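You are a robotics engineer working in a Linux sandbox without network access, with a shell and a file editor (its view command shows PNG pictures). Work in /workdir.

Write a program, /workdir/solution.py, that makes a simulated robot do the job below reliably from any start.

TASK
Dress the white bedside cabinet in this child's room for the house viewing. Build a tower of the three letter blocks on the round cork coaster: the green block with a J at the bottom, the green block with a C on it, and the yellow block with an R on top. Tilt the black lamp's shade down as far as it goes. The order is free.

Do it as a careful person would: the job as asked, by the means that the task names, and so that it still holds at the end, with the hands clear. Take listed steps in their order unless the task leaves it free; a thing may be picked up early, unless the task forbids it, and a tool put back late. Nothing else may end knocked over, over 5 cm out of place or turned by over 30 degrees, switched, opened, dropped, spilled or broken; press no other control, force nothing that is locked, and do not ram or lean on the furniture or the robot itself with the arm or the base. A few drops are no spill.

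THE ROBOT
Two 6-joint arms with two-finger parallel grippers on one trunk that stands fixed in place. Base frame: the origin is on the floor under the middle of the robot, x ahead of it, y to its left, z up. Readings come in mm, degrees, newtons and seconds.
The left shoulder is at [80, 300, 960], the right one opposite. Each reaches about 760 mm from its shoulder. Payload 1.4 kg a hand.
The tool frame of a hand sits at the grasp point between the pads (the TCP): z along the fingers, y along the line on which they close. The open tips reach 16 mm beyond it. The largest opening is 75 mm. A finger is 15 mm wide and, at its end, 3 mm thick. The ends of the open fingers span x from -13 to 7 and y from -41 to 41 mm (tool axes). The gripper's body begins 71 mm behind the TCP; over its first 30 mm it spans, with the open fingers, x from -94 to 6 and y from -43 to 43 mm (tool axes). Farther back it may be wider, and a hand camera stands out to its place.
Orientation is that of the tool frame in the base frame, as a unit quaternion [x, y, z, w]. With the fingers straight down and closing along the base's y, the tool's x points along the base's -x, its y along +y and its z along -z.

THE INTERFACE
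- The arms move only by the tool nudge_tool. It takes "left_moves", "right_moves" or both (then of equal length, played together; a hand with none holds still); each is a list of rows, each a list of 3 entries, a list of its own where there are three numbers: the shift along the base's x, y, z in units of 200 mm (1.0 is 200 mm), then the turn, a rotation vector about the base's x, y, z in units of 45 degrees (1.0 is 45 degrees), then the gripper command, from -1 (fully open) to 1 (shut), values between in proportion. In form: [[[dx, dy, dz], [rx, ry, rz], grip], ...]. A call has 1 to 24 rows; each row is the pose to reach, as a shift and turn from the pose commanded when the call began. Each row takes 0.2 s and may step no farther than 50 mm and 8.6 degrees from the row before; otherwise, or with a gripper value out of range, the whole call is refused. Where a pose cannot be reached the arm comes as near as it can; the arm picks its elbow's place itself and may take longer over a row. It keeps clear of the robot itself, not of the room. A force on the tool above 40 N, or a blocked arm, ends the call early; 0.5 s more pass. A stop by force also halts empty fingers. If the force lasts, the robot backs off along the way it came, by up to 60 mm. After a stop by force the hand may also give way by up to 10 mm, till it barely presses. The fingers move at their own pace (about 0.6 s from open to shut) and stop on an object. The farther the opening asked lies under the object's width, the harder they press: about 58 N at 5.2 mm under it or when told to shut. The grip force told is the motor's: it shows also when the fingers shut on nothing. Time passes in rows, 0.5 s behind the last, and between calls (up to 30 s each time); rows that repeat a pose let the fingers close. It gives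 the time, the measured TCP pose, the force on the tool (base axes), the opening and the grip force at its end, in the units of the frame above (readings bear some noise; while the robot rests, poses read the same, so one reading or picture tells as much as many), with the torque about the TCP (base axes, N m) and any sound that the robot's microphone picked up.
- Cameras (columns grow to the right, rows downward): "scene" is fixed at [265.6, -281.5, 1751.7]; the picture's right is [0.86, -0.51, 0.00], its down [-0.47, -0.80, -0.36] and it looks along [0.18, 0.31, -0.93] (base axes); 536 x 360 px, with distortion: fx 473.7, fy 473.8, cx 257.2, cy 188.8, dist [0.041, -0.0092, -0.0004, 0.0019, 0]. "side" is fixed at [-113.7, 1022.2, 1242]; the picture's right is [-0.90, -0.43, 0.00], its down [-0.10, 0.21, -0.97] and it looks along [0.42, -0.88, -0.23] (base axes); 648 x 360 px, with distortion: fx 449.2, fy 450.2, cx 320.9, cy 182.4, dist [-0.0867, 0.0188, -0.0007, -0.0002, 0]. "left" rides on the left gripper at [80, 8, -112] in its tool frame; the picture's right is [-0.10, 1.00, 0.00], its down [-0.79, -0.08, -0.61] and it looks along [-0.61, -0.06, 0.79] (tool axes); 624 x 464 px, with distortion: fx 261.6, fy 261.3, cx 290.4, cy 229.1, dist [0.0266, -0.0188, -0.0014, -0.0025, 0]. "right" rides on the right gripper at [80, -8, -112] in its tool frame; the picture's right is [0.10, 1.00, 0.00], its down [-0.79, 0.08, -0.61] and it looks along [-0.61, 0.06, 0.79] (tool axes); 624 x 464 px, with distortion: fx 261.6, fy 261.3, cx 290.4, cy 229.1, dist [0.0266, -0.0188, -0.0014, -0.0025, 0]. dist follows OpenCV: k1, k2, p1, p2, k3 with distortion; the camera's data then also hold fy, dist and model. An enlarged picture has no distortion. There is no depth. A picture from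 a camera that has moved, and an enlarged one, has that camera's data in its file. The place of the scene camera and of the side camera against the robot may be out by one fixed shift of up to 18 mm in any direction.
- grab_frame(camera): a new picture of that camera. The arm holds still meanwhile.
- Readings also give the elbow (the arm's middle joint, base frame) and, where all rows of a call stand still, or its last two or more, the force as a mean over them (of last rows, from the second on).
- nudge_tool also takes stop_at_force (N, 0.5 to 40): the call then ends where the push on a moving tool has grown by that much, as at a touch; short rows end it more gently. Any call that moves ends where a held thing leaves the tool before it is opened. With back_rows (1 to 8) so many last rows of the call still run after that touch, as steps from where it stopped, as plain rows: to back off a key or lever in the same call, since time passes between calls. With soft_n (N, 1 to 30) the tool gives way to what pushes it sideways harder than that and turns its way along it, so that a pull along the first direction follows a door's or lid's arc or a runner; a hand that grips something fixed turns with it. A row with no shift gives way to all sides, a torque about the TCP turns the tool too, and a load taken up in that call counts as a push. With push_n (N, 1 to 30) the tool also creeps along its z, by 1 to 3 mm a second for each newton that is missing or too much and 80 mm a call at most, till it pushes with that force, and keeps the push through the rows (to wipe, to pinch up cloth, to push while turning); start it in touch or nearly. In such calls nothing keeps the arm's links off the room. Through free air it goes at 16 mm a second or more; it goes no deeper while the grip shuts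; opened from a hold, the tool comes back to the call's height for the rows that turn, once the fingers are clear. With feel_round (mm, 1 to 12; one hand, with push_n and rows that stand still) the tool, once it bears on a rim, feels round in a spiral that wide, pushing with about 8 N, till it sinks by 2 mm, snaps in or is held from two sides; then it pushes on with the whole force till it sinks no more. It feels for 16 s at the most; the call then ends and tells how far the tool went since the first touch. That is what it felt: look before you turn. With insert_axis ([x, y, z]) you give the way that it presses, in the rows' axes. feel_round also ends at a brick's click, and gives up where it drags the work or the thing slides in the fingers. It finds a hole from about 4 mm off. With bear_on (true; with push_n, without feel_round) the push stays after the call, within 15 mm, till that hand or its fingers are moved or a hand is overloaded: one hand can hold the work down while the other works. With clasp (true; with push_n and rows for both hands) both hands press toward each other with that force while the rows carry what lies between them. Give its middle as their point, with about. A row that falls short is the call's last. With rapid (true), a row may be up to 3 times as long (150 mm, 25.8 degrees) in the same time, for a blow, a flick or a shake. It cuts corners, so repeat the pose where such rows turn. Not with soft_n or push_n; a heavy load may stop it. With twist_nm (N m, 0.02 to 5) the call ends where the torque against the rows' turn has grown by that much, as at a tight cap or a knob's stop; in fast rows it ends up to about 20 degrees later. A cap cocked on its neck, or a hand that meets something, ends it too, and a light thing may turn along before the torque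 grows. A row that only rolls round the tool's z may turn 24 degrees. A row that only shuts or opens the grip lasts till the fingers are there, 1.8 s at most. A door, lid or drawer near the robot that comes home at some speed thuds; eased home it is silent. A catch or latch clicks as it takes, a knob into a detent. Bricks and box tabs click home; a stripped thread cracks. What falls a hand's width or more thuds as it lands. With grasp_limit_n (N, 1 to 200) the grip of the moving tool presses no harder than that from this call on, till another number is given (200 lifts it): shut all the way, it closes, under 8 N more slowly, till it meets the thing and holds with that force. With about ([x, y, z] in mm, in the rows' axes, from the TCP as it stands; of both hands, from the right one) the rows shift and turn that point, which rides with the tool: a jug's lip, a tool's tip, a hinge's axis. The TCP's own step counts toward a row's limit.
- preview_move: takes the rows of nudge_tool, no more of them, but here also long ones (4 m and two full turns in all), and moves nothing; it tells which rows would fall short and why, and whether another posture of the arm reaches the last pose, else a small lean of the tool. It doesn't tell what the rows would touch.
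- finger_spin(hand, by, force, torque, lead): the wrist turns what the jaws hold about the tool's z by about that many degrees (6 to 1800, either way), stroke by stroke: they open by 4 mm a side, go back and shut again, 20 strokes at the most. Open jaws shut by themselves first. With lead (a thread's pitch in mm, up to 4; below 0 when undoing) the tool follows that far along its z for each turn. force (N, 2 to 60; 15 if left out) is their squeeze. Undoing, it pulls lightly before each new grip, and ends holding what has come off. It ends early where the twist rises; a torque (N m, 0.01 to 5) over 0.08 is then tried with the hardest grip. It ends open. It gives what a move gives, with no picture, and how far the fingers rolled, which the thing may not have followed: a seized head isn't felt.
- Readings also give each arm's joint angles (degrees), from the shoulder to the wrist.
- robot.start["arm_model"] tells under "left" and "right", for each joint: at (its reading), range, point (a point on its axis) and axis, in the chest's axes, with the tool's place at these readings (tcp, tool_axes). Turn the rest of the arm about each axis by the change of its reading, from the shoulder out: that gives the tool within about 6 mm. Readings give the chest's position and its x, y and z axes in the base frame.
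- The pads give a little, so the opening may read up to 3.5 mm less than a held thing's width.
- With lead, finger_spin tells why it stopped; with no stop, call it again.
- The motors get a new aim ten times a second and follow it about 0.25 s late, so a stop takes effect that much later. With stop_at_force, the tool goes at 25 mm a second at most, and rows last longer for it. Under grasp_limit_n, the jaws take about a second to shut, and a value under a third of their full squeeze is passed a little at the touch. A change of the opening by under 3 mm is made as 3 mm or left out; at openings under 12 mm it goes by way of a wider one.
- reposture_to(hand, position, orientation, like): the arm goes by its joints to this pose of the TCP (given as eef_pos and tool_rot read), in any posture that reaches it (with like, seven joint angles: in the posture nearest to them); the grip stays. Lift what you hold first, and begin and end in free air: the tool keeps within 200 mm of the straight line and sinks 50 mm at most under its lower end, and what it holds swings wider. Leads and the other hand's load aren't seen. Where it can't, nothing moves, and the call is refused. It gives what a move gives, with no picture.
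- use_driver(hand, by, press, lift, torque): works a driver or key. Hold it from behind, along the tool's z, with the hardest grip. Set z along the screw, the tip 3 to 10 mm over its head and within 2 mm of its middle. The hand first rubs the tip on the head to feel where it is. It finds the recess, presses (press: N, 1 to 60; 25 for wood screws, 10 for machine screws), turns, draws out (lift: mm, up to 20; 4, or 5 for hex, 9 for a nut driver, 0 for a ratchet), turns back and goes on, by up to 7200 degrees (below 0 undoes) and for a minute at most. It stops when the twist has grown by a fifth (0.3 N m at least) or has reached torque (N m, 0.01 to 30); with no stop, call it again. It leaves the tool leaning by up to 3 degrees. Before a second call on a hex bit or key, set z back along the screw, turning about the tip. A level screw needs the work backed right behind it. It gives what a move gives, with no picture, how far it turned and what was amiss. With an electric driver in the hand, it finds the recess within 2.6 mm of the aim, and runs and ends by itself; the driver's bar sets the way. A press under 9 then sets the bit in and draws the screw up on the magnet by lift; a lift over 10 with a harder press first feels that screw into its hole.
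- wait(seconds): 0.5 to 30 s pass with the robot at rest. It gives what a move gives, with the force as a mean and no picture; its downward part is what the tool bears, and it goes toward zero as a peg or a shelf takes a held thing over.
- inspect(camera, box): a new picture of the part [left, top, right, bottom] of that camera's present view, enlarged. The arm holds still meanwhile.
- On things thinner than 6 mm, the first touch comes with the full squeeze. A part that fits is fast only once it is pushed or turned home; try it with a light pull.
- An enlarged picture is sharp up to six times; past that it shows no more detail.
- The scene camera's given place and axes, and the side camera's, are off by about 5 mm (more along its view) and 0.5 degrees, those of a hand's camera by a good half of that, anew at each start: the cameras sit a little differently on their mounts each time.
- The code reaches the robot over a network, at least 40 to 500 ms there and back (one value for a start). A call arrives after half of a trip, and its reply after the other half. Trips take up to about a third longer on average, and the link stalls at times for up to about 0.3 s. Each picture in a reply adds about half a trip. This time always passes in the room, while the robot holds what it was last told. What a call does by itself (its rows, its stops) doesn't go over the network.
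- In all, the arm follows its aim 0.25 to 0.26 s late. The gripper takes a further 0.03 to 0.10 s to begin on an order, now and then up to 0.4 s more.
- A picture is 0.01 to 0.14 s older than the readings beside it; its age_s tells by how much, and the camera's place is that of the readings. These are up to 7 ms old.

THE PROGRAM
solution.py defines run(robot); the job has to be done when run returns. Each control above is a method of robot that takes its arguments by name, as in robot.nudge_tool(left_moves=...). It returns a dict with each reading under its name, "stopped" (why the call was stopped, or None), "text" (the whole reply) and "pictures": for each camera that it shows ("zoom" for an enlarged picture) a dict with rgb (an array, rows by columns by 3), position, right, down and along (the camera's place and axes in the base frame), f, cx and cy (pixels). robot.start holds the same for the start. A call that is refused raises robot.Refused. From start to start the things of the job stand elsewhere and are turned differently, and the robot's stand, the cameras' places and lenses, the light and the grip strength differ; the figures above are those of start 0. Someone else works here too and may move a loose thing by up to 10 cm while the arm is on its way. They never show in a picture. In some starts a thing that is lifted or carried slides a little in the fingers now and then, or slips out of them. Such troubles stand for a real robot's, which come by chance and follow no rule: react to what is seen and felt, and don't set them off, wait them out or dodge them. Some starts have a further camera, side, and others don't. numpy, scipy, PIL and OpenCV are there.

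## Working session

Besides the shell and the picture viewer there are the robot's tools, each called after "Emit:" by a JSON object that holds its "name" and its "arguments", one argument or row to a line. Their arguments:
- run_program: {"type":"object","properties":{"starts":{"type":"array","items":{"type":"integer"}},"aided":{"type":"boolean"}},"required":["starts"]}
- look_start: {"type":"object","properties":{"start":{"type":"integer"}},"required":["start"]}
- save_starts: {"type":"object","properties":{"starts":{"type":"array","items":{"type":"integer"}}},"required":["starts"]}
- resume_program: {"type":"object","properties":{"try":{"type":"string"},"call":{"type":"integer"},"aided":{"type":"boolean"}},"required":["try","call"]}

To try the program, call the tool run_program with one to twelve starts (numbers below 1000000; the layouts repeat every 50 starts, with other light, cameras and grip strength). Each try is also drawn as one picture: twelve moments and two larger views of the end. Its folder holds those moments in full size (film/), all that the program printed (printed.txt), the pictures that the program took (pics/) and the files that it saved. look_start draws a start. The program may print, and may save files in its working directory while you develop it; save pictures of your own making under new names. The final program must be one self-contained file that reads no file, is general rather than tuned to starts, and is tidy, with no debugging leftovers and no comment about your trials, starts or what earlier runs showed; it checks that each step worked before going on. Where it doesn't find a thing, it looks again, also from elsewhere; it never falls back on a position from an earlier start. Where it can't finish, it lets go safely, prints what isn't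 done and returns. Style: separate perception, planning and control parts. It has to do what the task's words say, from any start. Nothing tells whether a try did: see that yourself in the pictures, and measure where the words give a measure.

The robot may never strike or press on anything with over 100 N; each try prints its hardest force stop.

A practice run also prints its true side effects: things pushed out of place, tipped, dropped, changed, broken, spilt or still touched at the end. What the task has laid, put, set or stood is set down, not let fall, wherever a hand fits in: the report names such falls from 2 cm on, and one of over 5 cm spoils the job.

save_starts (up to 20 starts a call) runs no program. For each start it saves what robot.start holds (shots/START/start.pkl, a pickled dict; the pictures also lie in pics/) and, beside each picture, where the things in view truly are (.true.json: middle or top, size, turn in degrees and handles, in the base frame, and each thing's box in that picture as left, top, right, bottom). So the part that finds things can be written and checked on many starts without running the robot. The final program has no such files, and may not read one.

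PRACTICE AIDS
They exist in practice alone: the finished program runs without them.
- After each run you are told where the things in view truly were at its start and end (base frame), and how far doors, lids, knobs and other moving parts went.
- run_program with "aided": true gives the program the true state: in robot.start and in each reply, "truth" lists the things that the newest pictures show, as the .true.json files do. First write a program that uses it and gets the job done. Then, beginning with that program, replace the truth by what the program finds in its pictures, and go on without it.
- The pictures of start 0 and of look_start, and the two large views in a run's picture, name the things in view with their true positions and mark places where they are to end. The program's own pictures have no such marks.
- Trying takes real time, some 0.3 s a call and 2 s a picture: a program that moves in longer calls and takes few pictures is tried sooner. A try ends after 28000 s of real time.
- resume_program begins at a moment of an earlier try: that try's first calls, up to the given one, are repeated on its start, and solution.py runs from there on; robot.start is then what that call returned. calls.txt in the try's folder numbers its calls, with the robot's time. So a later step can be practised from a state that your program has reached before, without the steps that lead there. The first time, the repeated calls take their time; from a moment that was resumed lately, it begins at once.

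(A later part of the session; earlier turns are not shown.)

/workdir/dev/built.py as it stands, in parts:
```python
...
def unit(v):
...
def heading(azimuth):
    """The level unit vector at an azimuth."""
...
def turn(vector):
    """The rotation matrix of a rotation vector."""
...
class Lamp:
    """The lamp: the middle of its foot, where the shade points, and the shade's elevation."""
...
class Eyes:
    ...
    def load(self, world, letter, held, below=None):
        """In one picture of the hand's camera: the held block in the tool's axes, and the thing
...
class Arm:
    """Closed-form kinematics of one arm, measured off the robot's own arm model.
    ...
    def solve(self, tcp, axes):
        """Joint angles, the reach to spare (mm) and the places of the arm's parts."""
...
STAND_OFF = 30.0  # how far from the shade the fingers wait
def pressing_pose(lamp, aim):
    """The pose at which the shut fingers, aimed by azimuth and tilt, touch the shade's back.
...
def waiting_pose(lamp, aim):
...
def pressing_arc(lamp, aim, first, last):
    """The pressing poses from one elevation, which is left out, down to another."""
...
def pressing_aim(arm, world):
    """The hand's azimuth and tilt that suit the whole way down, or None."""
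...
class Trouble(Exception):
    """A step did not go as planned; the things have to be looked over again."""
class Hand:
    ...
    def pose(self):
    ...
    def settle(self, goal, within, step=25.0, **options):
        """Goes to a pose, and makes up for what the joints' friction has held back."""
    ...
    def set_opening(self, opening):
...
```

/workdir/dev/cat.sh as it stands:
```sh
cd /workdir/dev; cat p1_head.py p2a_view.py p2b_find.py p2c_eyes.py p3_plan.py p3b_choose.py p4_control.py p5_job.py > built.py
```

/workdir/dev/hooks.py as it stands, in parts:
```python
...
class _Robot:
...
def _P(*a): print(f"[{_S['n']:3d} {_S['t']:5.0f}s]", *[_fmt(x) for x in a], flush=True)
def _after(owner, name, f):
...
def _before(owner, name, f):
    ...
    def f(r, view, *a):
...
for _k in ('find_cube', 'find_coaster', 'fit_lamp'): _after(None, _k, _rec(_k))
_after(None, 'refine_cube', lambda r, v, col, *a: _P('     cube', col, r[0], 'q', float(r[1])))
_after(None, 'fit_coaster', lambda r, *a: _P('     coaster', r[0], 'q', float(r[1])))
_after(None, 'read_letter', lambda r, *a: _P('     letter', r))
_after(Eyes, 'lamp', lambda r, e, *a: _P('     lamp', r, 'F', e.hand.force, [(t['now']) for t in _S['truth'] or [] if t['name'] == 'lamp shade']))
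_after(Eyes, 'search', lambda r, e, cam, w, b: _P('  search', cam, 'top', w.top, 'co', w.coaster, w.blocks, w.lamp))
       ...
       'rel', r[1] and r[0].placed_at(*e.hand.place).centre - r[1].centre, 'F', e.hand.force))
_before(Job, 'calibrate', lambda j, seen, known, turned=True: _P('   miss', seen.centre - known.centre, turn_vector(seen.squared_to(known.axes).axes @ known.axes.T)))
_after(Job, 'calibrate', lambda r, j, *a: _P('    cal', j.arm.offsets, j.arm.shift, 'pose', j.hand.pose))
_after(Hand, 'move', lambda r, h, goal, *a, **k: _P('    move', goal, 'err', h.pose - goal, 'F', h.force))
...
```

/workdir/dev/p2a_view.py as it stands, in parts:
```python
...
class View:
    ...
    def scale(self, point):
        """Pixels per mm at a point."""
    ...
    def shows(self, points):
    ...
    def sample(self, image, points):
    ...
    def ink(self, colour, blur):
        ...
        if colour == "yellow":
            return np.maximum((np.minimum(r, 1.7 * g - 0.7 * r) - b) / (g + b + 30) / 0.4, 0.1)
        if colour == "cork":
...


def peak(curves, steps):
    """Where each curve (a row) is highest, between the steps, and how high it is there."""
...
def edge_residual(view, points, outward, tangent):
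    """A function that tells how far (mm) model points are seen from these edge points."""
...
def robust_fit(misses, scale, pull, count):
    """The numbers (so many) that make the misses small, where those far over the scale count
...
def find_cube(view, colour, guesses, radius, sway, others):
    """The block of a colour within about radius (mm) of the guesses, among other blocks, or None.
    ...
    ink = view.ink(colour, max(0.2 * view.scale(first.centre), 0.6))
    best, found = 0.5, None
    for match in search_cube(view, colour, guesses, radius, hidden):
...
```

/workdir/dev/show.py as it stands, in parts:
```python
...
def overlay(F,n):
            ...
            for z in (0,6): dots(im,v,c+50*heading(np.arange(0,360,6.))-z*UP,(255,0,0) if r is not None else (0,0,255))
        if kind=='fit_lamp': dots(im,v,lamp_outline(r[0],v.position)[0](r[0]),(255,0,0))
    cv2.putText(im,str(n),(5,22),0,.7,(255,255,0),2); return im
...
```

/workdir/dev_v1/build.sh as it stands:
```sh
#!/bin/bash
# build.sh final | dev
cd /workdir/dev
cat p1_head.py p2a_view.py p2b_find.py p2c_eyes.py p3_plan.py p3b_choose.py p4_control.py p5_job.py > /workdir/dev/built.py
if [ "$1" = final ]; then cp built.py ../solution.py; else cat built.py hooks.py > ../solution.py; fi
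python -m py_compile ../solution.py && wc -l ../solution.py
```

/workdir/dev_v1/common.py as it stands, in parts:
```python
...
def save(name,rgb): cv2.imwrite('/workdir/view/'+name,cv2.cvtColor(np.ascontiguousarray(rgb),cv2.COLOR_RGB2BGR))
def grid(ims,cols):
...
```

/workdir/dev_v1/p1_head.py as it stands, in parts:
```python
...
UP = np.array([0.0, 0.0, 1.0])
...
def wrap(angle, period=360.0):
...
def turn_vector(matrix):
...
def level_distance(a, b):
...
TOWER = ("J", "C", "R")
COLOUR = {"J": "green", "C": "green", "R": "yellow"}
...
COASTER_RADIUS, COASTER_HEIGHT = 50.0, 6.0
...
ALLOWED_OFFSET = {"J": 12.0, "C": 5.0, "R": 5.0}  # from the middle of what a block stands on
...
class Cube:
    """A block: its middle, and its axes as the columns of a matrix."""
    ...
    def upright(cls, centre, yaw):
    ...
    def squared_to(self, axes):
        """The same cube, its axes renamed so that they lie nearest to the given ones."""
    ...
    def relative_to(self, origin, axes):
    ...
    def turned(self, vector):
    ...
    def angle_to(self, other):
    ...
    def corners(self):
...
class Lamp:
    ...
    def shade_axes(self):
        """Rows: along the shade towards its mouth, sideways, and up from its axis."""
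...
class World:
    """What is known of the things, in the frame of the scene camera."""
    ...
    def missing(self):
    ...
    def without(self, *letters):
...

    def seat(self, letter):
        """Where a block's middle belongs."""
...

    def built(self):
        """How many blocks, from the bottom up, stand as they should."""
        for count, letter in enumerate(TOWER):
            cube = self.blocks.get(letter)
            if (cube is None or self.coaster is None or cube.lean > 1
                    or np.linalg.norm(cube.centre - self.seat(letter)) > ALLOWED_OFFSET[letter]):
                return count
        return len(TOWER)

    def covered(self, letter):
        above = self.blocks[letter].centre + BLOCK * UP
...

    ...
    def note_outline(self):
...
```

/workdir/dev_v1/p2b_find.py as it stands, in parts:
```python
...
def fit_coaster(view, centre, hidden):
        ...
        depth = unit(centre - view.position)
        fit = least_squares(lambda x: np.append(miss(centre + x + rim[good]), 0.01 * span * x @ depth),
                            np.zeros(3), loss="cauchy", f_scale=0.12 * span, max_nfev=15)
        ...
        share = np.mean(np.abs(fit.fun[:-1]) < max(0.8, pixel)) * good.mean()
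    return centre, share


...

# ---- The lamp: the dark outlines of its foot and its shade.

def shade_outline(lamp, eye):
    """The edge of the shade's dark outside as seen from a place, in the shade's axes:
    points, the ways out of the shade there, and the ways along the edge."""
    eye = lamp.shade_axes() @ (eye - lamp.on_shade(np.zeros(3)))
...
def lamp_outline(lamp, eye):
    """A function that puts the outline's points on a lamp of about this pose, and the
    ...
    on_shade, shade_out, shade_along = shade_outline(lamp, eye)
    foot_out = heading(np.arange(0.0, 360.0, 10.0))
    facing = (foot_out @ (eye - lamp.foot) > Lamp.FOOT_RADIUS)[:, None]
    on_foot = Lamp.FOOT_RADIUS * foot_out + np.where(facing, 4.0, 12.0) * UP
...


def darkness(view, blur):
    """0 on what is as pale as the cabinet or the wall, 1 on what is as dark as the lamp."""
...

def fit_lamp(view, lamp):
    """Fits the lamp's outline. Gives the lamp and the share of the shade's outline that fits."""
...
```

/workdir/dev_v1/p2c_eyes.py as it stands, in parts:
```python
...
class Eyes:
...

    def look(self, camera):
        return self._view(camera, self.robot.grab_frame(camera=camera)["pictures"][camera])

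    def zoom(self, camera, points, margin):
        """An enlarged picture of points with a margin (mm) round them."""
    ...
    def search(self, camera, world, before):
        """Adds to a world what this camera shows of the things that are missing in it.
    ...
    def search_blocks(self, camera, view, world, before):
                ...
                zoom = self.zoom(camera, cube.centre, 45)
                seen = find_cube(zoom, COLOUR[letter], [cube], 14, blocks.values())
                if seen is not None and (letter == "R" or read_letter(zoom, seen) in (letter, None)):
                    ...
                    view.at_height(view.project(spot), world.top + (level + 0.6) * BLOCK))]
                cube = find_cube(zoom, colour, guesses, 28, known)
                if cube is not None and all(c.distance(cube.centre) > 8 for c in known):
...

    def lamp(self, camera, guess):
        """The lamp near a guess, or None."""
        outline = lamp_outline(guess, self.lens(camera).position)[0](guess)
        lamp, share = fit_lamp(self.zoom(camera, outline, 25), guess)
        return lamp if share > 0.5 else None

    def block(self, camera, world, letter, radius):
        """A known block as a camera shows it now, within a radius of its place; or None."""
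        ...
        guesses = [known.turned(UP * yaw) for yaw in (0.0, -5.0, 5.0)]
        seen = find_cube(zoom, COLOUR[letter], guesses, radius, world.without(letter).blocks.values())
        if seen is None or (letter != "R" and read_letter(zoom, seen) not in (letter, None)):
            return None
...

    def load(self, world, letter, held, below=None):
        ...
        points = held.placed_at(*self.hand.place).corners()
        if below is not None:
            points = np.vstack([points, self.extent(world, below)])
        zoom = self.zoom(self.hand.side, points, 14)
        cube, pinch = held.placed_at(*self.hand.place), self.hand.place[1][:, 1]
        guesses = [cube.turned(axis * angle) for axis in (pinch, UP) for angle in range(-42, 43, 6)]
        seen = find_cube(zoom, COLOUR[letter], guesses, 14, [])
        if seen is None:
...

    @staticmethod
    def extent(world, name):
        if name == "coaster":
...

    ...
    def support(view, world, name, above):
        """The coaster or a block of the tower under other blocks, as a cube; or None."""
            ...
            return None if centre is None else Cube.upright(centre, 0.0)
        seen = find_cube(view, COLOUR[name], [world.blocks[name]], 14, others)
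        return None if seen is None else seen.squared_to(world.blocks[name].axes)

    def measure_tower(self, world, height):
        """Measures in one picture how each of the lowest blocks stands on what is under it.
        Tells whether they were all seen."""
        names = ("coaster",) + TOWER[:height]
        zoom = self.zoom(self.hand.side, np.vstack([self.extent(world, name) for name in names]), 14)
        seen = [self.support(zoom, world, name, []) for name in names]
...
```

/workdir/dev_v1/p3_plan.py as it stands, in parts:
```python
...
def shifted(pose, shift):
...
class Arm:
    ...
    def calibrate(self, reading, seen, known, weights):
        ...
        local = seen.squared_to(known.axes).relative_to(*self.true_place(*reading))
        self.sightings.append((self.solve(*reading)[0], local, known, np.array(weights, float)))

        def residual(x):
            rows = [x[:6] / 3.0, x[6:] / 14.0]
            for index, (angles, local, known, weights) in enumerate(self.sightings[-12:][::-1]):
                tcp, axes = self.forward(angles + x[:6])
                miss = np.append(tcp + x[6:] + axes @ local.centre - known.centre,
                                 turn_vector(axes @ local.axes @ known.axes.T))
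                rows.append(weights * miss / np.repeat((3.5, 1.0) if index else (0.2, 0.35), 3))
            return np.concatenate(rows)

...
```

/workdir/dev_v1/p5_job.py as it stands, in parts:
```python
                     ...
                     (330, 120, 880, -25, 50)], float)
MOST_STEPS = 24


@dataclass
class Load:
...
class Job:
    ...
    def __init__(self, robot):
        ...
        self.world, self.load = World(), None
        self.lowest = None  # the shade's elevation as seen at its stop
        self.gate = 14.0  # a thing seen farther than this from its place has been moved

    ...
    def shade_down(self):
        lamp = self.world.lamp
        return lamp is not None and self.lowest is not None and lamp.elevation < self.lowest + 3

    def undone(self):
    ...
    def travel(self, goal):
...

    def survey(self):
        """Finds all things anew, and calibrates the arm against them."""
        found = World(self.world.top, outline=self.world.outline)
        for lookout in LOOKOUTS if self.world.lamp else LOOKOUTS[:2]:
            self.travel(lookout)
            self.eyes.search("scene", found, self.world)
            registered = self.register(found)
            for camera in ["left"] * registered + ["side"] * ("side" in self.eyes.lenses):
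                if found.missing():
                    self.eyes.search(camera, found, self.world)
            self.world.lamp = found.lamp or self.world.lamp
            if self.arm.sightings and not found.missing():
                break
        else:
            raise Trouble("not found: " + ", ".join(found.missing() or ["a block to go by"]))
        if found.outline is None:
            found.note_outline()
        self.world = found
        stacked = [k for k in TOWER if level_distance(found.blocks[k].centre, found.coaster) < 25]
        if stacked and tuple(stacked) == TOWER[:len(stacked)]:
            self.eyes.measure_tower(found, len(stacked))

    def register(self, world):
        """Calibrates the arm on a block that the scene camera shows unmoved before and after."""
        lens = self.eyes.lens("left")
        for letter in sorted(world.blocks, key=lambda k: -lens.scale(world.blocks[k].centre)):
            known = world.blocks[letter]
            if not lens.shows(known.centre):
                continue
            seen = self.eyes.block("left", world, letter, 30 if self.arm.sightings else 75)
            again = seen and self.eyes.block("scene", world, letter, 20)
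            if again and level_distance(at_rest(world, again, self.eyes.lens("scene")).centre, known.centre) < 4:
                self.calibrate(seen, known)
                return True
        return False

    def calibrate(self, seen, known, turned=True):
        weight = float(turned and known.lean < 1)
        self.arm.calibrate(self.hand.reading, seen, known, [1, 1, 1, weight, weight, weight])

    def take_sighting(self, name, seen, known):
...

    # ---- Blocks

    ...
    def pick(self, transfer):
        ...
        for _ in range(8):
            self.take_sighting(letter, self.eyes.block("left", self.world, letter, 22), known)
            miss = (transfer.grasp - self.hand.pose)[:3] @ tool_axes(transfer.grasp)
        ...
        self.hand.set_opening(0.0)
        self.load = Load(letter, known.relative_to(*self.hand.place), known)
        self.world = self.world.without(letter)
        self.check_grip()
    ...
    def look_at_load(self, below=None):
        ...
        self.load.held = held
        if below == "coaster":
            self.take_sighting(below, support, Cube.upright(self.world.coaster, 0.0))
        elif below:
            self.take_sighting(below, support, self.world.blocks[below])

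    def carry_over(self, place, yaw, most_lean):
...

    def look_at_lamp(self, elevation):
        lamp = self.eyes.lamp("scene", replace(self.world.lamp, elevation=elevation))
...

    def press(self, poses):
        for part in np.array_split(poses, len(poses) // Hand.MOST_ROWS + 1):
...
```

View /workdir/view/z.png

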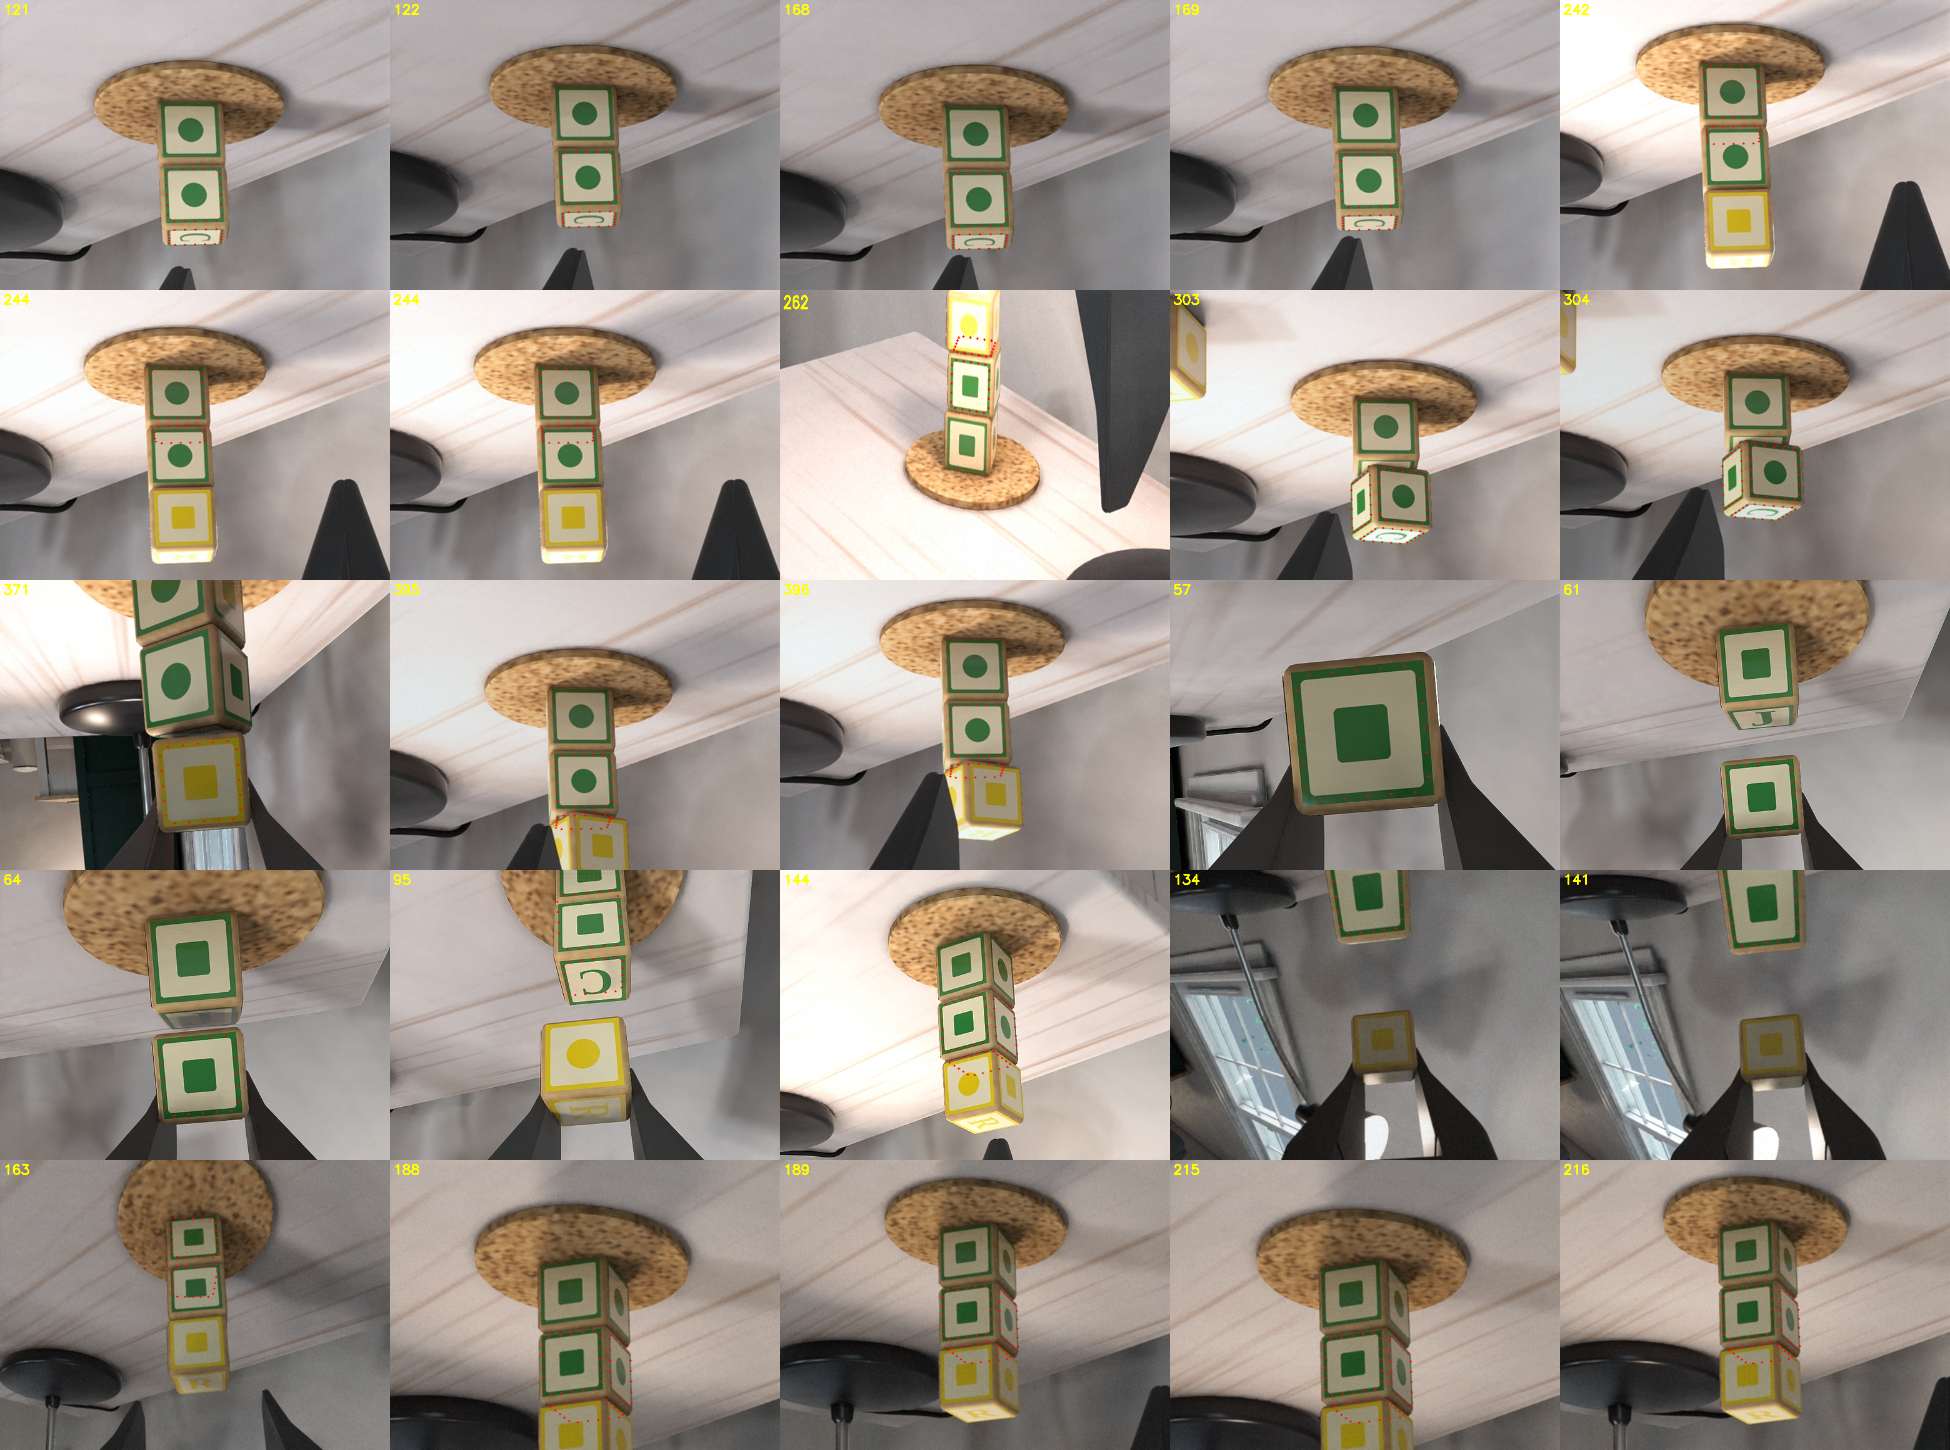

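```bash
cd /workdir/dev; cat > f1.py <<'E'
from show import *
def lagdata(run):
    M,st=pickle.load(open(f'../runs/{run}/moves.pkl','rb')); arm=Arm(st,'left')
    p=np.array(st['left_eef_pos']); R=Rotation.from_quat(st['left_tool_rot']).as_matrix(); q0=arm.solve(p,R)[0]; L=[];D=[];Q=[]
    for kw,r in M:
        rows=kw['left_moves']; s,t,_=rows[-1]
        p=p+np.array(s)*200; R=turn(np.array(t)*45)@R
        qc=arm.solve(p,R)[0]; q=arm.solve(np.array(r['left_eef_pos']),Rotation.from_quat(r['left_tool_rot']).as_matrix())[0]
        L.append(qc-q); D.append(q-q0); q0=q; Q.append(q)
    return np.array(L),np.array(D),np.array(Q)
if __name__=='__main__':
    ims=[]
    for run in sys.argv[1:]:
        L,D,Q=lagdata(run)
        for j in range(6):
            im=np.full((260,260,3),255,np.uint8)
            for y in range(-3,4): cv2.line(im,(0,130+40*y),(255,130+40*y),(200,200,200) if y else (0,0,0))
            cv2.line(im,(130,0),(130,260),(0,0,0))
            for k,(d,l) in enumerate(zip(D[:,j],L[:,j])): cv2.circle(im,(int(130+20*np.arcsinh(d/0.2)),int(130-40*l)),2,(int(255*k/len(L)),0,int(255-255*k/len(L))),-1)
            ims.append(im)
    save('z.png',grid(ims,6))
E
python f1.py 010_start15 010_start1 010_start4
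```

```text
(no output)
```

View /workdir/view/z.png

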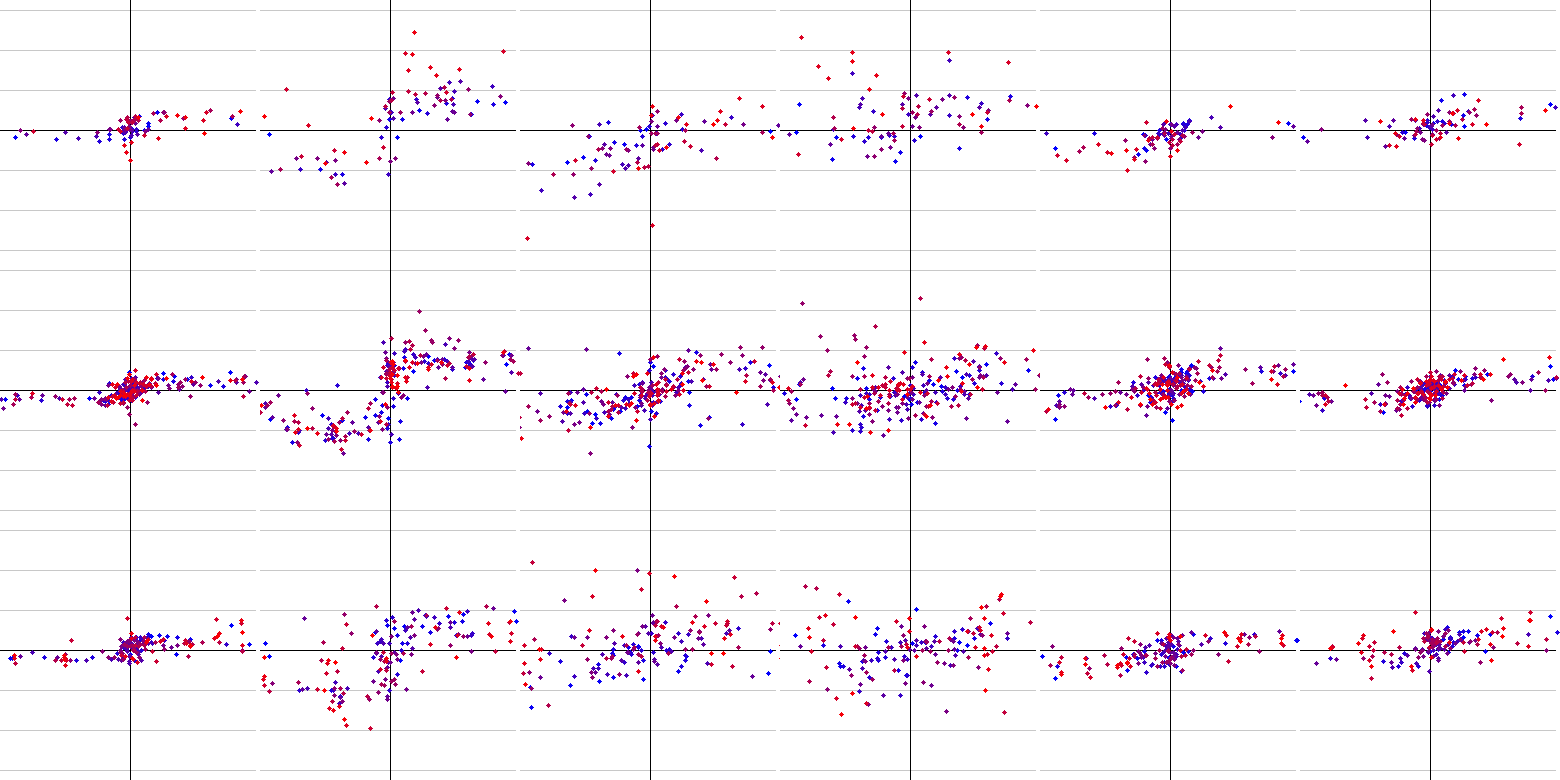

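```bash
cd /workdir/dev; python - <<'E'
s=open('p2a_view.py').read()
s=s.replace("(np.minimum(r, 1.7 * g - 0.7 * r) - b)","(np.minimum(r, 1.9 * g - 0.9 * r) - b)").replace("best, found = 0.5, None","best, found = 0.55, None")
open('p2a_view.py','w').write(s)

s=open('p2b_find.py').read()
old=s[s.index("        fit = least_squares(lambda x: np.append(miss(centre + x + rim[good])"):s.index("    return centre, share\n")]
s=s.replace(old,'''        x, left = robust_fit(lambda x: miss(centre + x + rim[good]), 0.12 * span,
                             lambda x: 0.01 * span * x @ depth, 3)
        centre, share = centre + x, np.sum(np.abs(left) < max(0.8, pixel)) / len(rim)
''')
a=s.index("def fit_lamp(")
s=s[:a]+'''def fit_lamp(view, lamp, shade_only=False):
    """Fits the lamp's outline, or only the shade's elevation on a lamp that stands where it did.
    Gives the lamp and the share of the shade's outline that fits."""
    pixel = 1 / view.scale(lamp.hinge)
    dark, share = darkness(view, max(0.6 / pixel, 0.6)), 0.0
    free = np.array([0.0, 0.0, 0.0, 1.0]) if shade_only else np.ones(4)
    for span in (24.0, 16.0, 10.0, 6.0, 4.0, 4.0):
        place, outward, tangent = lamp_outline(lamp, view.position)
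        points, steps, reach = place(lamp), np.linspace(-span, span, 41), max(2.0, 1.2 * pixel)
        on_shade = np.arange(len(points)) < len(points) - len(FOOT_OUT)
        across = unit(np.cross(unit(points - view.position), tangent))
        outward = across * np.sign(np.sum(across * outward, -1))[:, None]
        line = points[:, None] + steps[:, None] * outward[:, None]
        fall = (view.sample(dark, line - reach * outward[:, None])
                - view.sample(dark, line + reach * outward[:, None])) * view.shows(line)
        offset, contrast = peak(gaussian_filter1d(fall, 1.5, axis=1), steps)
        good = contrast > 0.25
        if np.sum(good & on_shade) < 12:
            return lamp, 0.0
        miss = edge_residual(view, (points + offset[:, None] * outward)[good], outward[good], tangent[good])

        def moved(x):
            return Lamp(lamp.foot + (x[0], x[1], 0), lamp.azimuth + x[2], lamp.elevation + x[3])

        x, left = robust_fit(lambda x: miss(place(moved(free * x))[good]), 0.2 * span, lambda x: 0.03 * x, 4)
        fits = np.abs(left) < max(2.5, 1.5 * pixel) * (1 + shade_only)
        lamp, share = moved(free * x), np.sum(fits & on_shade[good]) / on_shade.sum()
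    return lamp, share


'''
s=s.replace('''# ---- The lamp: the dark outlines of its foot and its shade.
''','''# ---- The lamp: the dark outlines of its foot and its shade.

FOOT_OUT = heading(np.arange(0.0, 360.0, 10.0))  # the ways out of the foot, all round it

''')
s=s.replace("    foot_out = heading(np.arange(0.0, 360.0, 10.0))\n","").replace("foot_out","FOOT_OUT")
open('p2b_find.py','w').write(s)
E
sh cat.sh; cat > s5.py <<'E'
from show import *
for run in sys.argv[1:]:
    F=[f for f in fits(run) if f[0]=='fit_lamp' and np.all(f[2].dist==0)]
    base=None; print(run)
    for kind,n,v,args,r in F:
        l,sh=fit_lamp(v,args[0])
        if l.elevation>-3: base=l
        t,s2=fit_lamp(v,replace(base,elevation=args[0].elevation),True)
        print(n,l.foot.round(1),round(l.azimuth,1),round(l.elevation,1),round(sh,2),'| tracked',round(t.elevation,1),round(s2,2))
E
python s5.py 010_start4 010_start15; python t7.py scene 5
```

```text
010_start4
8 [ 608.4 -209.5  731. ] 98.0 2.9 0.81 | tracked 2.9 0.82
21 [ 608.4 -209.5  731. ] 97.9 2.8 0.82 | tracked 2.8 0.84
169 [ 608.7 -210.1  731. ] 98.0 1.9 0.79 | tracked 2.0 0.82
171 [ 608.1 -207.   731. ] 98.0 -18.0 0.77 | tracked -17.1 0.79
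173 [ 607.9 -205.7  731. ] 97.9 -35.0 0.88 | tracked -28.8 0.79
183 [ 608.1 -205.8  731. ] 98.0 -35.6 0.89 | tracked -29.9 0.82
195 [ 607.6 -205.4  731. ] 97.8 -36.2 0.93 | tracked -29.7 0.82
197 [ 607.6 -205.2  731. ] 97.8 -36.4 0.91 | tracked -29.9 0.79
199 [ 607.9 -206.   731. ] 98.0 -41.2 0.84 | tracked -36.3 0.81
201 [ 609.5 -210.1  731. ] 98.7 -48.3 0.67 | tracked -48.1 0.77
210 [ 607.1 -205.   731. ] 97.6 -53.4 0.72 | tracked -49.2 0.74
220 [ 607.1 -204.9  731. ] 97.6 -53.6 0.75 | tracked -49.3 0.75
222 [ 609.5 -210.5  731. ] 98.8 -49.2 0.65 | tracked -49.4 0.75
224 [ 609.6 -211.   731. ] 99.1 -48.8 0.61 | tracked -49.4 0.74
233 [ 607.1 -205.1  731. ] 97.5 -54.1 0.74 | tracked -50.0 0.75
243 [ 609.6 -211.   731. ] 99.0 -49.4 0.61 | tracked -50.0 0.74
245 [ 609.6 -211.   731. ] 99.1 -49.5 0.63 | tracked -50.0 0.7
247 [ 606.7 -204.9  731. ] 97.3 -54.3 0.74 | tracked -50.1 0.72
256 [ 609.2 -209.2  731. ] 98.5 -51.2 0.61 | tracked -50.3 0.74
266 [ 609.6 -210.9  731. ] 99.0 -49.6 0.6 | tracked -50.2 0.74
268 [ 609.7 -210.9  731. ] 99.1 -49.8 0.61 | tracked -50.2 0.7
270 [ 607.1 -204.8  731. ] 97.6 -54.5 0.72 | tracked -50.2 0.72
279 [ 609.5 -209.9  731. ] 98.7 -50.5 0.61 | tracked -50.3 0.74
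010_start15
7 [ 605.5 -182.6  733.1] 98.4 6.8 0.77 | tracked 6.8 0.91
114 [ 605.4 -182.6  733.1] 98.3 7.2 0.65 | tracked 7.2 0.84
116 [ 605.5 -183.1  733.1] 98.9 -18.9 0.67 | tracked -18.7 0.84
118 [ 605.7 -183.2  733.1] 98.9 -35.8 0.65 | tracked -37.4 0.88
120 [ 605.8 -183.   733.1] 99.2 -51.7 0.54 | tracked -52.0 0.82
122 [ 606.  -183.3  733.1] 99.3 -53.6 0.54 | tracked -54.2 0.84
124 [ 605.8 -183.4  733.1] 99.1 -57.1 0.54 | tracked -57.4 0.82
126 [ 605.8 -183.3  733.1] 99.1 -57.2 0.54 | tracked -57.3 0.84
128 [ 605.9 -183.3  733.1] 99.0 -57.2 0.53 | tracked -57.8 0.77
138 [ 605.4 -183.5  733.1] 98.6 -56.7 0.63 | tracked -57.5 0.77
0 [2. 2.] 99.1 7.7 [0.82, 0.82, 0.82, 0.82, 0.82, 0.47] 1.1
5 [10. 11.] 98.9 5.2 [0.77, 0.77, 0.77, 0.4, 0.77, 0.4] 0.9
10 [8. 0.] 97.8 6.1 [0.86, 0.86, 0.23, 0.86, 0.37, 0.28] 1.0
15 [-2. 12.] 98.2 6.1 [0.72, 0.72, 0.72, 0.42, 0.44, 0.72] 0.8
20 [ 4. -3.] 97.0 3.7 [0.81, 0.81, 0.81, 0.81, 0.81, 0.16] 0.9
25 [-5.  4.] 97.7 7.2 [0.89, 0.89, 0.49, 0.25, 0.89, 0.89] 0.9
30 [-3. -1.] 98.1 5.2 [0.86, 0.86, 0.86, 0.86, 0.86, 0.86] 0.8
35 [-6.  3.] 98.0 5.4 [0.75, 0.75, 0.75, 0.26, 0.75, 0.75] 0.8
40 [9. 2.] 97.8 3.2 [0.93, 0.93, 0.93, 0.93, 0.93, 0.93] 0.8
45 [ -1. -13.] 97.1 2.7 [0.84, 0.84, 0.84, 0.4, 0.19, 0.42] 1.0
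```

```bash
cd /workdir/dev; python - <<'E'
s=open('p2b_find.py').read()
s=s.replace("fits = np.abs(left) < max(2.5, 1.5 * pixel) * (1 + shade_only)","fits = np.abs(left) < max(4.0, 1.5 * pixel)")
open('p2b_find.py','w').write(s)

s=open('p2c_eyes.py').read()
s=s.replace('''    def look(self, camera):''','''    def sway(self, camera):
        """By how many degrees a camera may be turned from how it is thought to stand."""
        return 5.0 if camera == self.hand.side else 1.0

    def look(self, camera):''')
s=s.replace("find_cube(zoom, COLOUR[letter], [cube], 14, blocks.values())","find_cube(zoom, COLOUR[letter], [cube], 14, self.sway(camera), blocks.values())")
s=s.replace("find_cube(zoom, colour, guesses, 28, known)","find_cube(zoom, colour, guesses, 28, self.sway(camera), known)")
s=s.replace('''    def lamp(self, camera, guess):
        """The lamp near a guess, or None."""
        outline = lamp_outline(guess, self.lens(camera).position)[0](guess)
        lamp, share = fit_lamp(self.zoom(camera, outline, 25), guess)''','''    def lamp(self, camera, guess, shade_only=False):
        """The lamp near a guess, or None."""
        outline = lamp_outline(guess, self.lens(camera).position)[0](guess)
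        lamp, share = fit_lamp(self.zoom(camera, outline, 25), guess, shade_only)''')
s=s.replace('''        seen = find_cube(zoom, COLOUR[letter], guesses, radius, world.without(letter).blocks.values())
''','''        others = world.without(letter).blocks.values()
        seen = find_cube(zoom, COLOUR[letter], guesses, radius, self.sway(camera), others)
''')
s=s.replace('''        guesses = [cube.turned(axis * angle) for axis in (pinch, UP) for angle in range(-42, 43, 6)]
        seen = find_cube(zoom, COLOUR[letter], guesses, 14, [])''','''        guesses = [cube] + [cube.turned(axis * angle) for axis in (pinch, -pinch, UP, -UP)
                            for angle in (10.0, 20.0, 30.0, 42.0)]
        seen = find_cube(zoom, COLOUR[letter], guesses, 14, 5.0, [])''')
s=s.replace("find_cube(view, COLOUR[name], [world.blocks[name]], 14, others)","find_cube(view, COLOUR[name], [world.blocks[name]], 14, 5.0, others)")
s=s.replace('''            points = np.vstack([points, self.extent(world, below)])''','''            points = np.vstack([points, world.extent(below)])''')
a=s.index("    @staticmethod\n    def extent"); b=s.index("    @staticmethod\n    def support")
s=s[:a]+'''    def thing(self, world, name):
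        """The coaster or a block as the hand's camera shows it at its place, as a cube; or None."""
        return self.support(self.zoom(self.hand.side, world.extent(name), 20), world, name, [])

'''+s[b:]
s=s.replace("self.extent(world, name)","world.extent(name)")
open('p2c_eyes.py','w').write(s)

s=open('p1_head.py').read()
s=s.replace('''    def seat(self, letter):''','''    def as_cube(self, name):
        """The pose of a block, given by its letter, or of the "coaster"."""
        return Cube.upright(self.coaster, 0.0) if name == "coaster" else self.blocks[name]

    def extent(self, name):
        """Points all round a block or the coaster."""
        if name == "coaster":
            return self.coaster + COASTER_RADIUS * heading(np.arange(0.0, 360.0, 30.0))
        return self.blocks[name].corners()

    def seat(self, letter):''')
open('p1_head.py','w').write(s)

s=open('p3_plan.py').read()
s=s.replace('''        self.sightings.append((self.solve(*reading)[0], local, known, np.array(weights, float)))

        def residual(x):''','''        self.sightings.append((self.solve(*reading)[0], local, known, np.array(weights, float)))
        self.fit_sightings()

    def forget_sighting(self):
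        self.sightings.pop()
        self.fit_sightings()

    def fit_sightings(self):
        """Fits the joints' offsets and the shift; the newest sighting counts the most by far."""
        def residual(x):''')
open('p3_plan.py','w').write(s)

s=open('p5_job.py').read()
a=s.index("    def survey(self):"); b=s.index("    # ---- Blocks")
s=s[:a]+'''    def survey(self):
        """Finds all things anew, from as many lookouts as it takes, and calibrates the arm."""
        found, registered = World(self.world.top, outline=self.world.outline), False
        for lookout in LOOKOUTS if self.world.lamp else LOOKOUTS[:2]:
            self.travel(lookout)
            if found.missing():
                self.eyes.search("scene", found, self.world)
            self.world.lamp = found.lamp or self.world.lamp
            if self.register(found):
                registered = True
                if found.missing():
                    self.eyes.search("left", found, self.world)
                if not found.missing() and self.eyes.measure_tower(found, found.stacked()):
                    break
        if found.missing() and "side" in self.eyes.lenses:
            self.eyes.search("side", found, self.world)
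        if found.missing() or not registered:
            raise Trouble("not found: " + ", ".join(found.missing() or ["a block to go by"]))
        if found.outline is None:
            found.note_outline()
        self.world = found

    def register(self, world):
        """Calibrates the arm on a block, and makes sure of that on a second thing.
        Tells whether both were found."""
        lens = self.eyes.lens("left")
        names = list(world.blocks) + ["coaster"] * (world.coaster is not None)
        names = [name for name in names if lens.shows(world.as_cube(name).centre)]
        names.sort(key=lambda name: -lens.scale(world.as_cube(name).centre))
        for radius in (18, 75) if self.arm.sightings else (75,):
            for letter in (name for name in names if name != "coaster"):
                seen = self.eyes.block("left", world, letter, radius)
                if seen is None or seen.angle_to(world.blocks[letter]) > 15:
                    continue
                self.calibrate(world, letter, seen)
                if any(self.in_place(world, name, self.eyes.thing(world, name))
                       for name in names if name != letter):
                    return True
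                self.arm.forget_sighting()
        return False

    def calibrate(self, world, name, seen):
        known = world.as_cube(name)
        weight = float(name != "coaster" and known.lean < 1)
        self.arm.calibrate(self.hand.reading, seen, known, [1, 1, 1, weight, weight, weight])

    def in_place(self, world, name, seen):
        known = world.as_cube(name)
        return (seen is not None and np.linalg.norm(seen.centre - known.centre) < self.gate
                and seen.angle_to(known) < self.gate / 2)

    def take_sighting(self, name, seen):
        """Calibrates the arm on a thing that is where it was; else it has been moved."""
        if not self.in_place(self.world, name, seen):
            self.gate += 2.0 * (seen is not None)
            raise Trouble(f"{name} is not where it was")
        self.calibrate(self.world, name, seen)

'''+s[b:]
s=s.replace('''self.take_sighting(letter, self.eyes.block("left", self.world, letter, 22), known)''','''self.take_sighting(letter, self.eyes.block("left", self.world, letter, 22))''')
s=s.replace('''        self.load = Load(letter, known.relative_to(*self.hand.place), known)
''','''        squared = known.turned(UP * wrap(self.hand.pose[3] - known.yaw, 90.0))
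        self.load = Load(letter, squared.relative_to(*self.hand.place), known)
''')
s=s.replace('''        if below == "coaster":
            self.take_sighting(below, support, Cube.upright(self.world.coaster, 0.0))
        elif below:
            self.take_sighting(below, support, self.world.blocks[below])
''','''        if below is not None:
            self.take_sighting(below, support)
''')
a=s.index("    def look_at_lamp("); b=s.index("    def press(self, poses):")
s=s[:a]+'''    def look_at_shade(self, elevation):
        """Measures the shade's elevation, which is thought to be about this."""
        lamp = self.eyes.lamp("scene", replace(self.world.lamp, elevation=elevation), shade_only=True)
        if lamp is None:
            raise Trouble("the shade is not seen")
        self.world.lamp = lamp
        return lamp.elevation

    def tilt_shade(self):
        """Presses the shade down to its stop with the shut fingers, and sees that it stays there."""
        aim = pressing_aim(self.arm, self.world)
        if aim is None:
            raise Trouble("the shade cannot be reached")
        self.hand.set_opening(0.0)
        self.travel(waiting_pose(self.world.lamp, aim))
        lamp = self.eyes.lamp("scene", self.world.lamp)
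        if lamp is None or level_distance(lamp.hinge, self.world.lamp.hinge) > 10:
            raise Trouble("the lamp is not where it was")
        self.world.lamp = lamp
        try:
            lowest = self.press_shade(lamp, aim)
        finally:
            self.hand.settle(shifted(self.hand.pose, STAND_OFF * self.world.lamp.shade_axes()[2]), 6.0)
        if self.look_at_shade(lowest) > min(lowest + 3, Lamp.LOWEST + SHADE_DOUBT):
            raise Trouble("the shade is not at its stop")
        self.shade_pressed = True

    def press_shade(self, lamp, aim):
        """Follows the shade down, the last part in small steps, until it stands still and holds
        the hand back. Gives its elevation then."""
        first = min(lamp.elevation, -20.0)
        self.press(pressing_arc(lamp, aim, lamp.elevation + 12, first))
        seen, resisted, missed = self.look_at_shade(first), 0.0, 0.0
        while resisted < 7 and seen > Lamp.LOWEST - SHADE_DOUBT:
            last, start = seen, self.hand.pose
            step = np.clip(last - Lamp.LOWEST - SHADE_DOUBT, 2.5, 20.0)
            way = pressing_arc(lamp, aim, last, last - step) - pressing_pose(replace(lamp, elevation=last), aim)
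            self.press(start + way)
            followed = (self.hand.pose - start) @ way[-1] / (way[-1] @ way[-1])
            seen = self.look_at_shade(max(last - step * followed, Lamp.LOWEST))
            if seen < last - 0.8:
                resisted = missed = 0.0
            elif followed < 0.5:
                resisted += step
            else:
                missed += step
            if missed > 18:
                raise Trouble("the fingers have lost the shade")
        return seen

'''+s[b:]
s=s.replace('''        self.lowest = None  # the shade's elevation as seen at its stop
''','''        self.shade_pressed = False  # whether the shade has been felt at its stop
''')
s=s.replace('''        lamp = self.world.lamp
        return lamp is not None and self.lowest is not None and lamp.elevation < self.lowest + 3
''','''        return self.shade_pressed and self.world.lamp.elevation < Lamp.LOWEST + 2 * SHADE_DOUBT
''')
s=s.replace("MOST_STEPS = 24\n","MOST_STEPS = 24\nSHADE_DOUBT = 7.0  # how far off a measured elevation of the shade may be\n")
open('p5_job.py','w').write(s)

s=open('p1_head.py').read()
s=s.replace('''    def covered(self, letter):''','''    def stacked(self):
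        """How many blocks, from the bottom up, stand at least roughly as they should."""
        return self.built(3.0)

    def covered(self, letter):''')
s=s.replace('''    def built(self):
        """How many blocks, from the bottom up, stand as they should."""
        for count, letter in enumerate(TOWER):
            cube = self.blocks.get(letter)
            if (cube is None or self.coaster is None or cube.lean > 1
                    or np.linalg.norm(cube.centre - self.seat(letter)) > ALLOWED_OFFSET[letter]):
                return count
''','''    def built(self, doubt=0.0):
        """How many blocks, from the bottom up, stand as they should, give or take a doubt (mm)."""
        for count, letter in enumerate(TOWER):
            cube = self.blocks.get(letter)
            if (cube is None or self.coaster is None or cube.lean > 1
                    or np.linalg.norm(cube.centre - self.seat(letter)) > ALLOWED_OFFSET[letter] + doubt):
                return count
''')
a=s.index("    def stacked(self):"); b=s.index("    def covered(self")
s=s[:a]+s[b:]
open('p1_head.py','w').write(s)
s=open('p5_job.py').read()
s=s.replace("found.stacked()","found.built(doubt=12.0)")
open('p5_job.py','w').write(s)
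s=open('p2c_eyes.py').read()
s=s.replace('''        names = ("coaster",) + TOWER[:height]
''','''        if height == 0:
            return True
        names = ("coaster",) + TOWER[:height]
''')
open('p2c_eyes.py','w').write(s)

s=open('hooks.py').read()
s=s.replace("_after(None, 'refine_cube', lambda r, v, col, *a: _P('     cube', col, r[0], 'q', float(r[1])))",
"""_Q = []
_after(None, 'refine_cube', lambda r, *a: _Q.append(r))
def _cube(r, v, col, *a):
    _P('     cube', col, r, 'q', sorted([round(float(q), 2) for c, q in _Q])[::-1]); _Q.clear()
_after(None, 'find_cube', _cube)""")
s=s.replace("_after(Eyes, 'lamp', lambda r, e, *a: _P(","_after(Eyes, 'lamp', lambda r, e, *a, **k: _P(")
s=s.replace("_before(Job, 'calibrate', lambda j, seen, known, turned=True: _P('   miss', seen.centre - known.centre, turn_vector(seen.squared_to(known.axes).axes @ known.axes.T)))",
"""def _miss(tag):
    def f(j, w, name, seen):
        known = w.as_cube(name)
        _P(tag, name, seen and (seen.centre - known.centre, turn_vector(seen.squared_to(known.axes).axes @ known.axes.T)))
    return f
_before(Job, 'calibrate', _miss('    calib')); _before(Job, 'in_place', _miss('   miss'))""")
s=s.replace("_after(Job, 'calibrate', lambda r, j, *a: _P('    cal',","_after(Job, 'calibrate', lambda r, j, *a: _P('    cal=',")
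open('hooks.py','w').write(s)
E
./build.sh dev; grep -n "def measure_tower" -A16 p2c_eyes.py; rm -rf ../runs/00[4-8]* ../runs/*/pics; df -h /workdir | tail -1
```

```text
1741 ../solution.py
156:    def measure_tower(self, world, height):
157-        """Measures in one picture how each of the lowest blocks stands on what is under it.
158-        Tells whether they were all seen."""
159-        if height == 0:
160-            return True
161-        names = ("coaster",) + TOWER[:height]
162-        zoom = self.zoom(self.hand.side, np.vstack([world.extent(name) for name in names]), 14)
163-        seen = [self.support(zoom, world, name, []) for name in names]
164-        if any(cube is None for cube in seen):
165-            return False
166-        for letter, lower, upper in zip(TOWER, seen, seen[1:]):
167-            offset = (upper.centre - lower.centre) * (1, 1, 0)
168-            world.blocks[letter] = at_rest(world, Cube(world.seat(letter) + offset, upper.axes), zoom)
169-        return True
170-
171-
/dev/vda        252G  2.2G   79G   3% /
```

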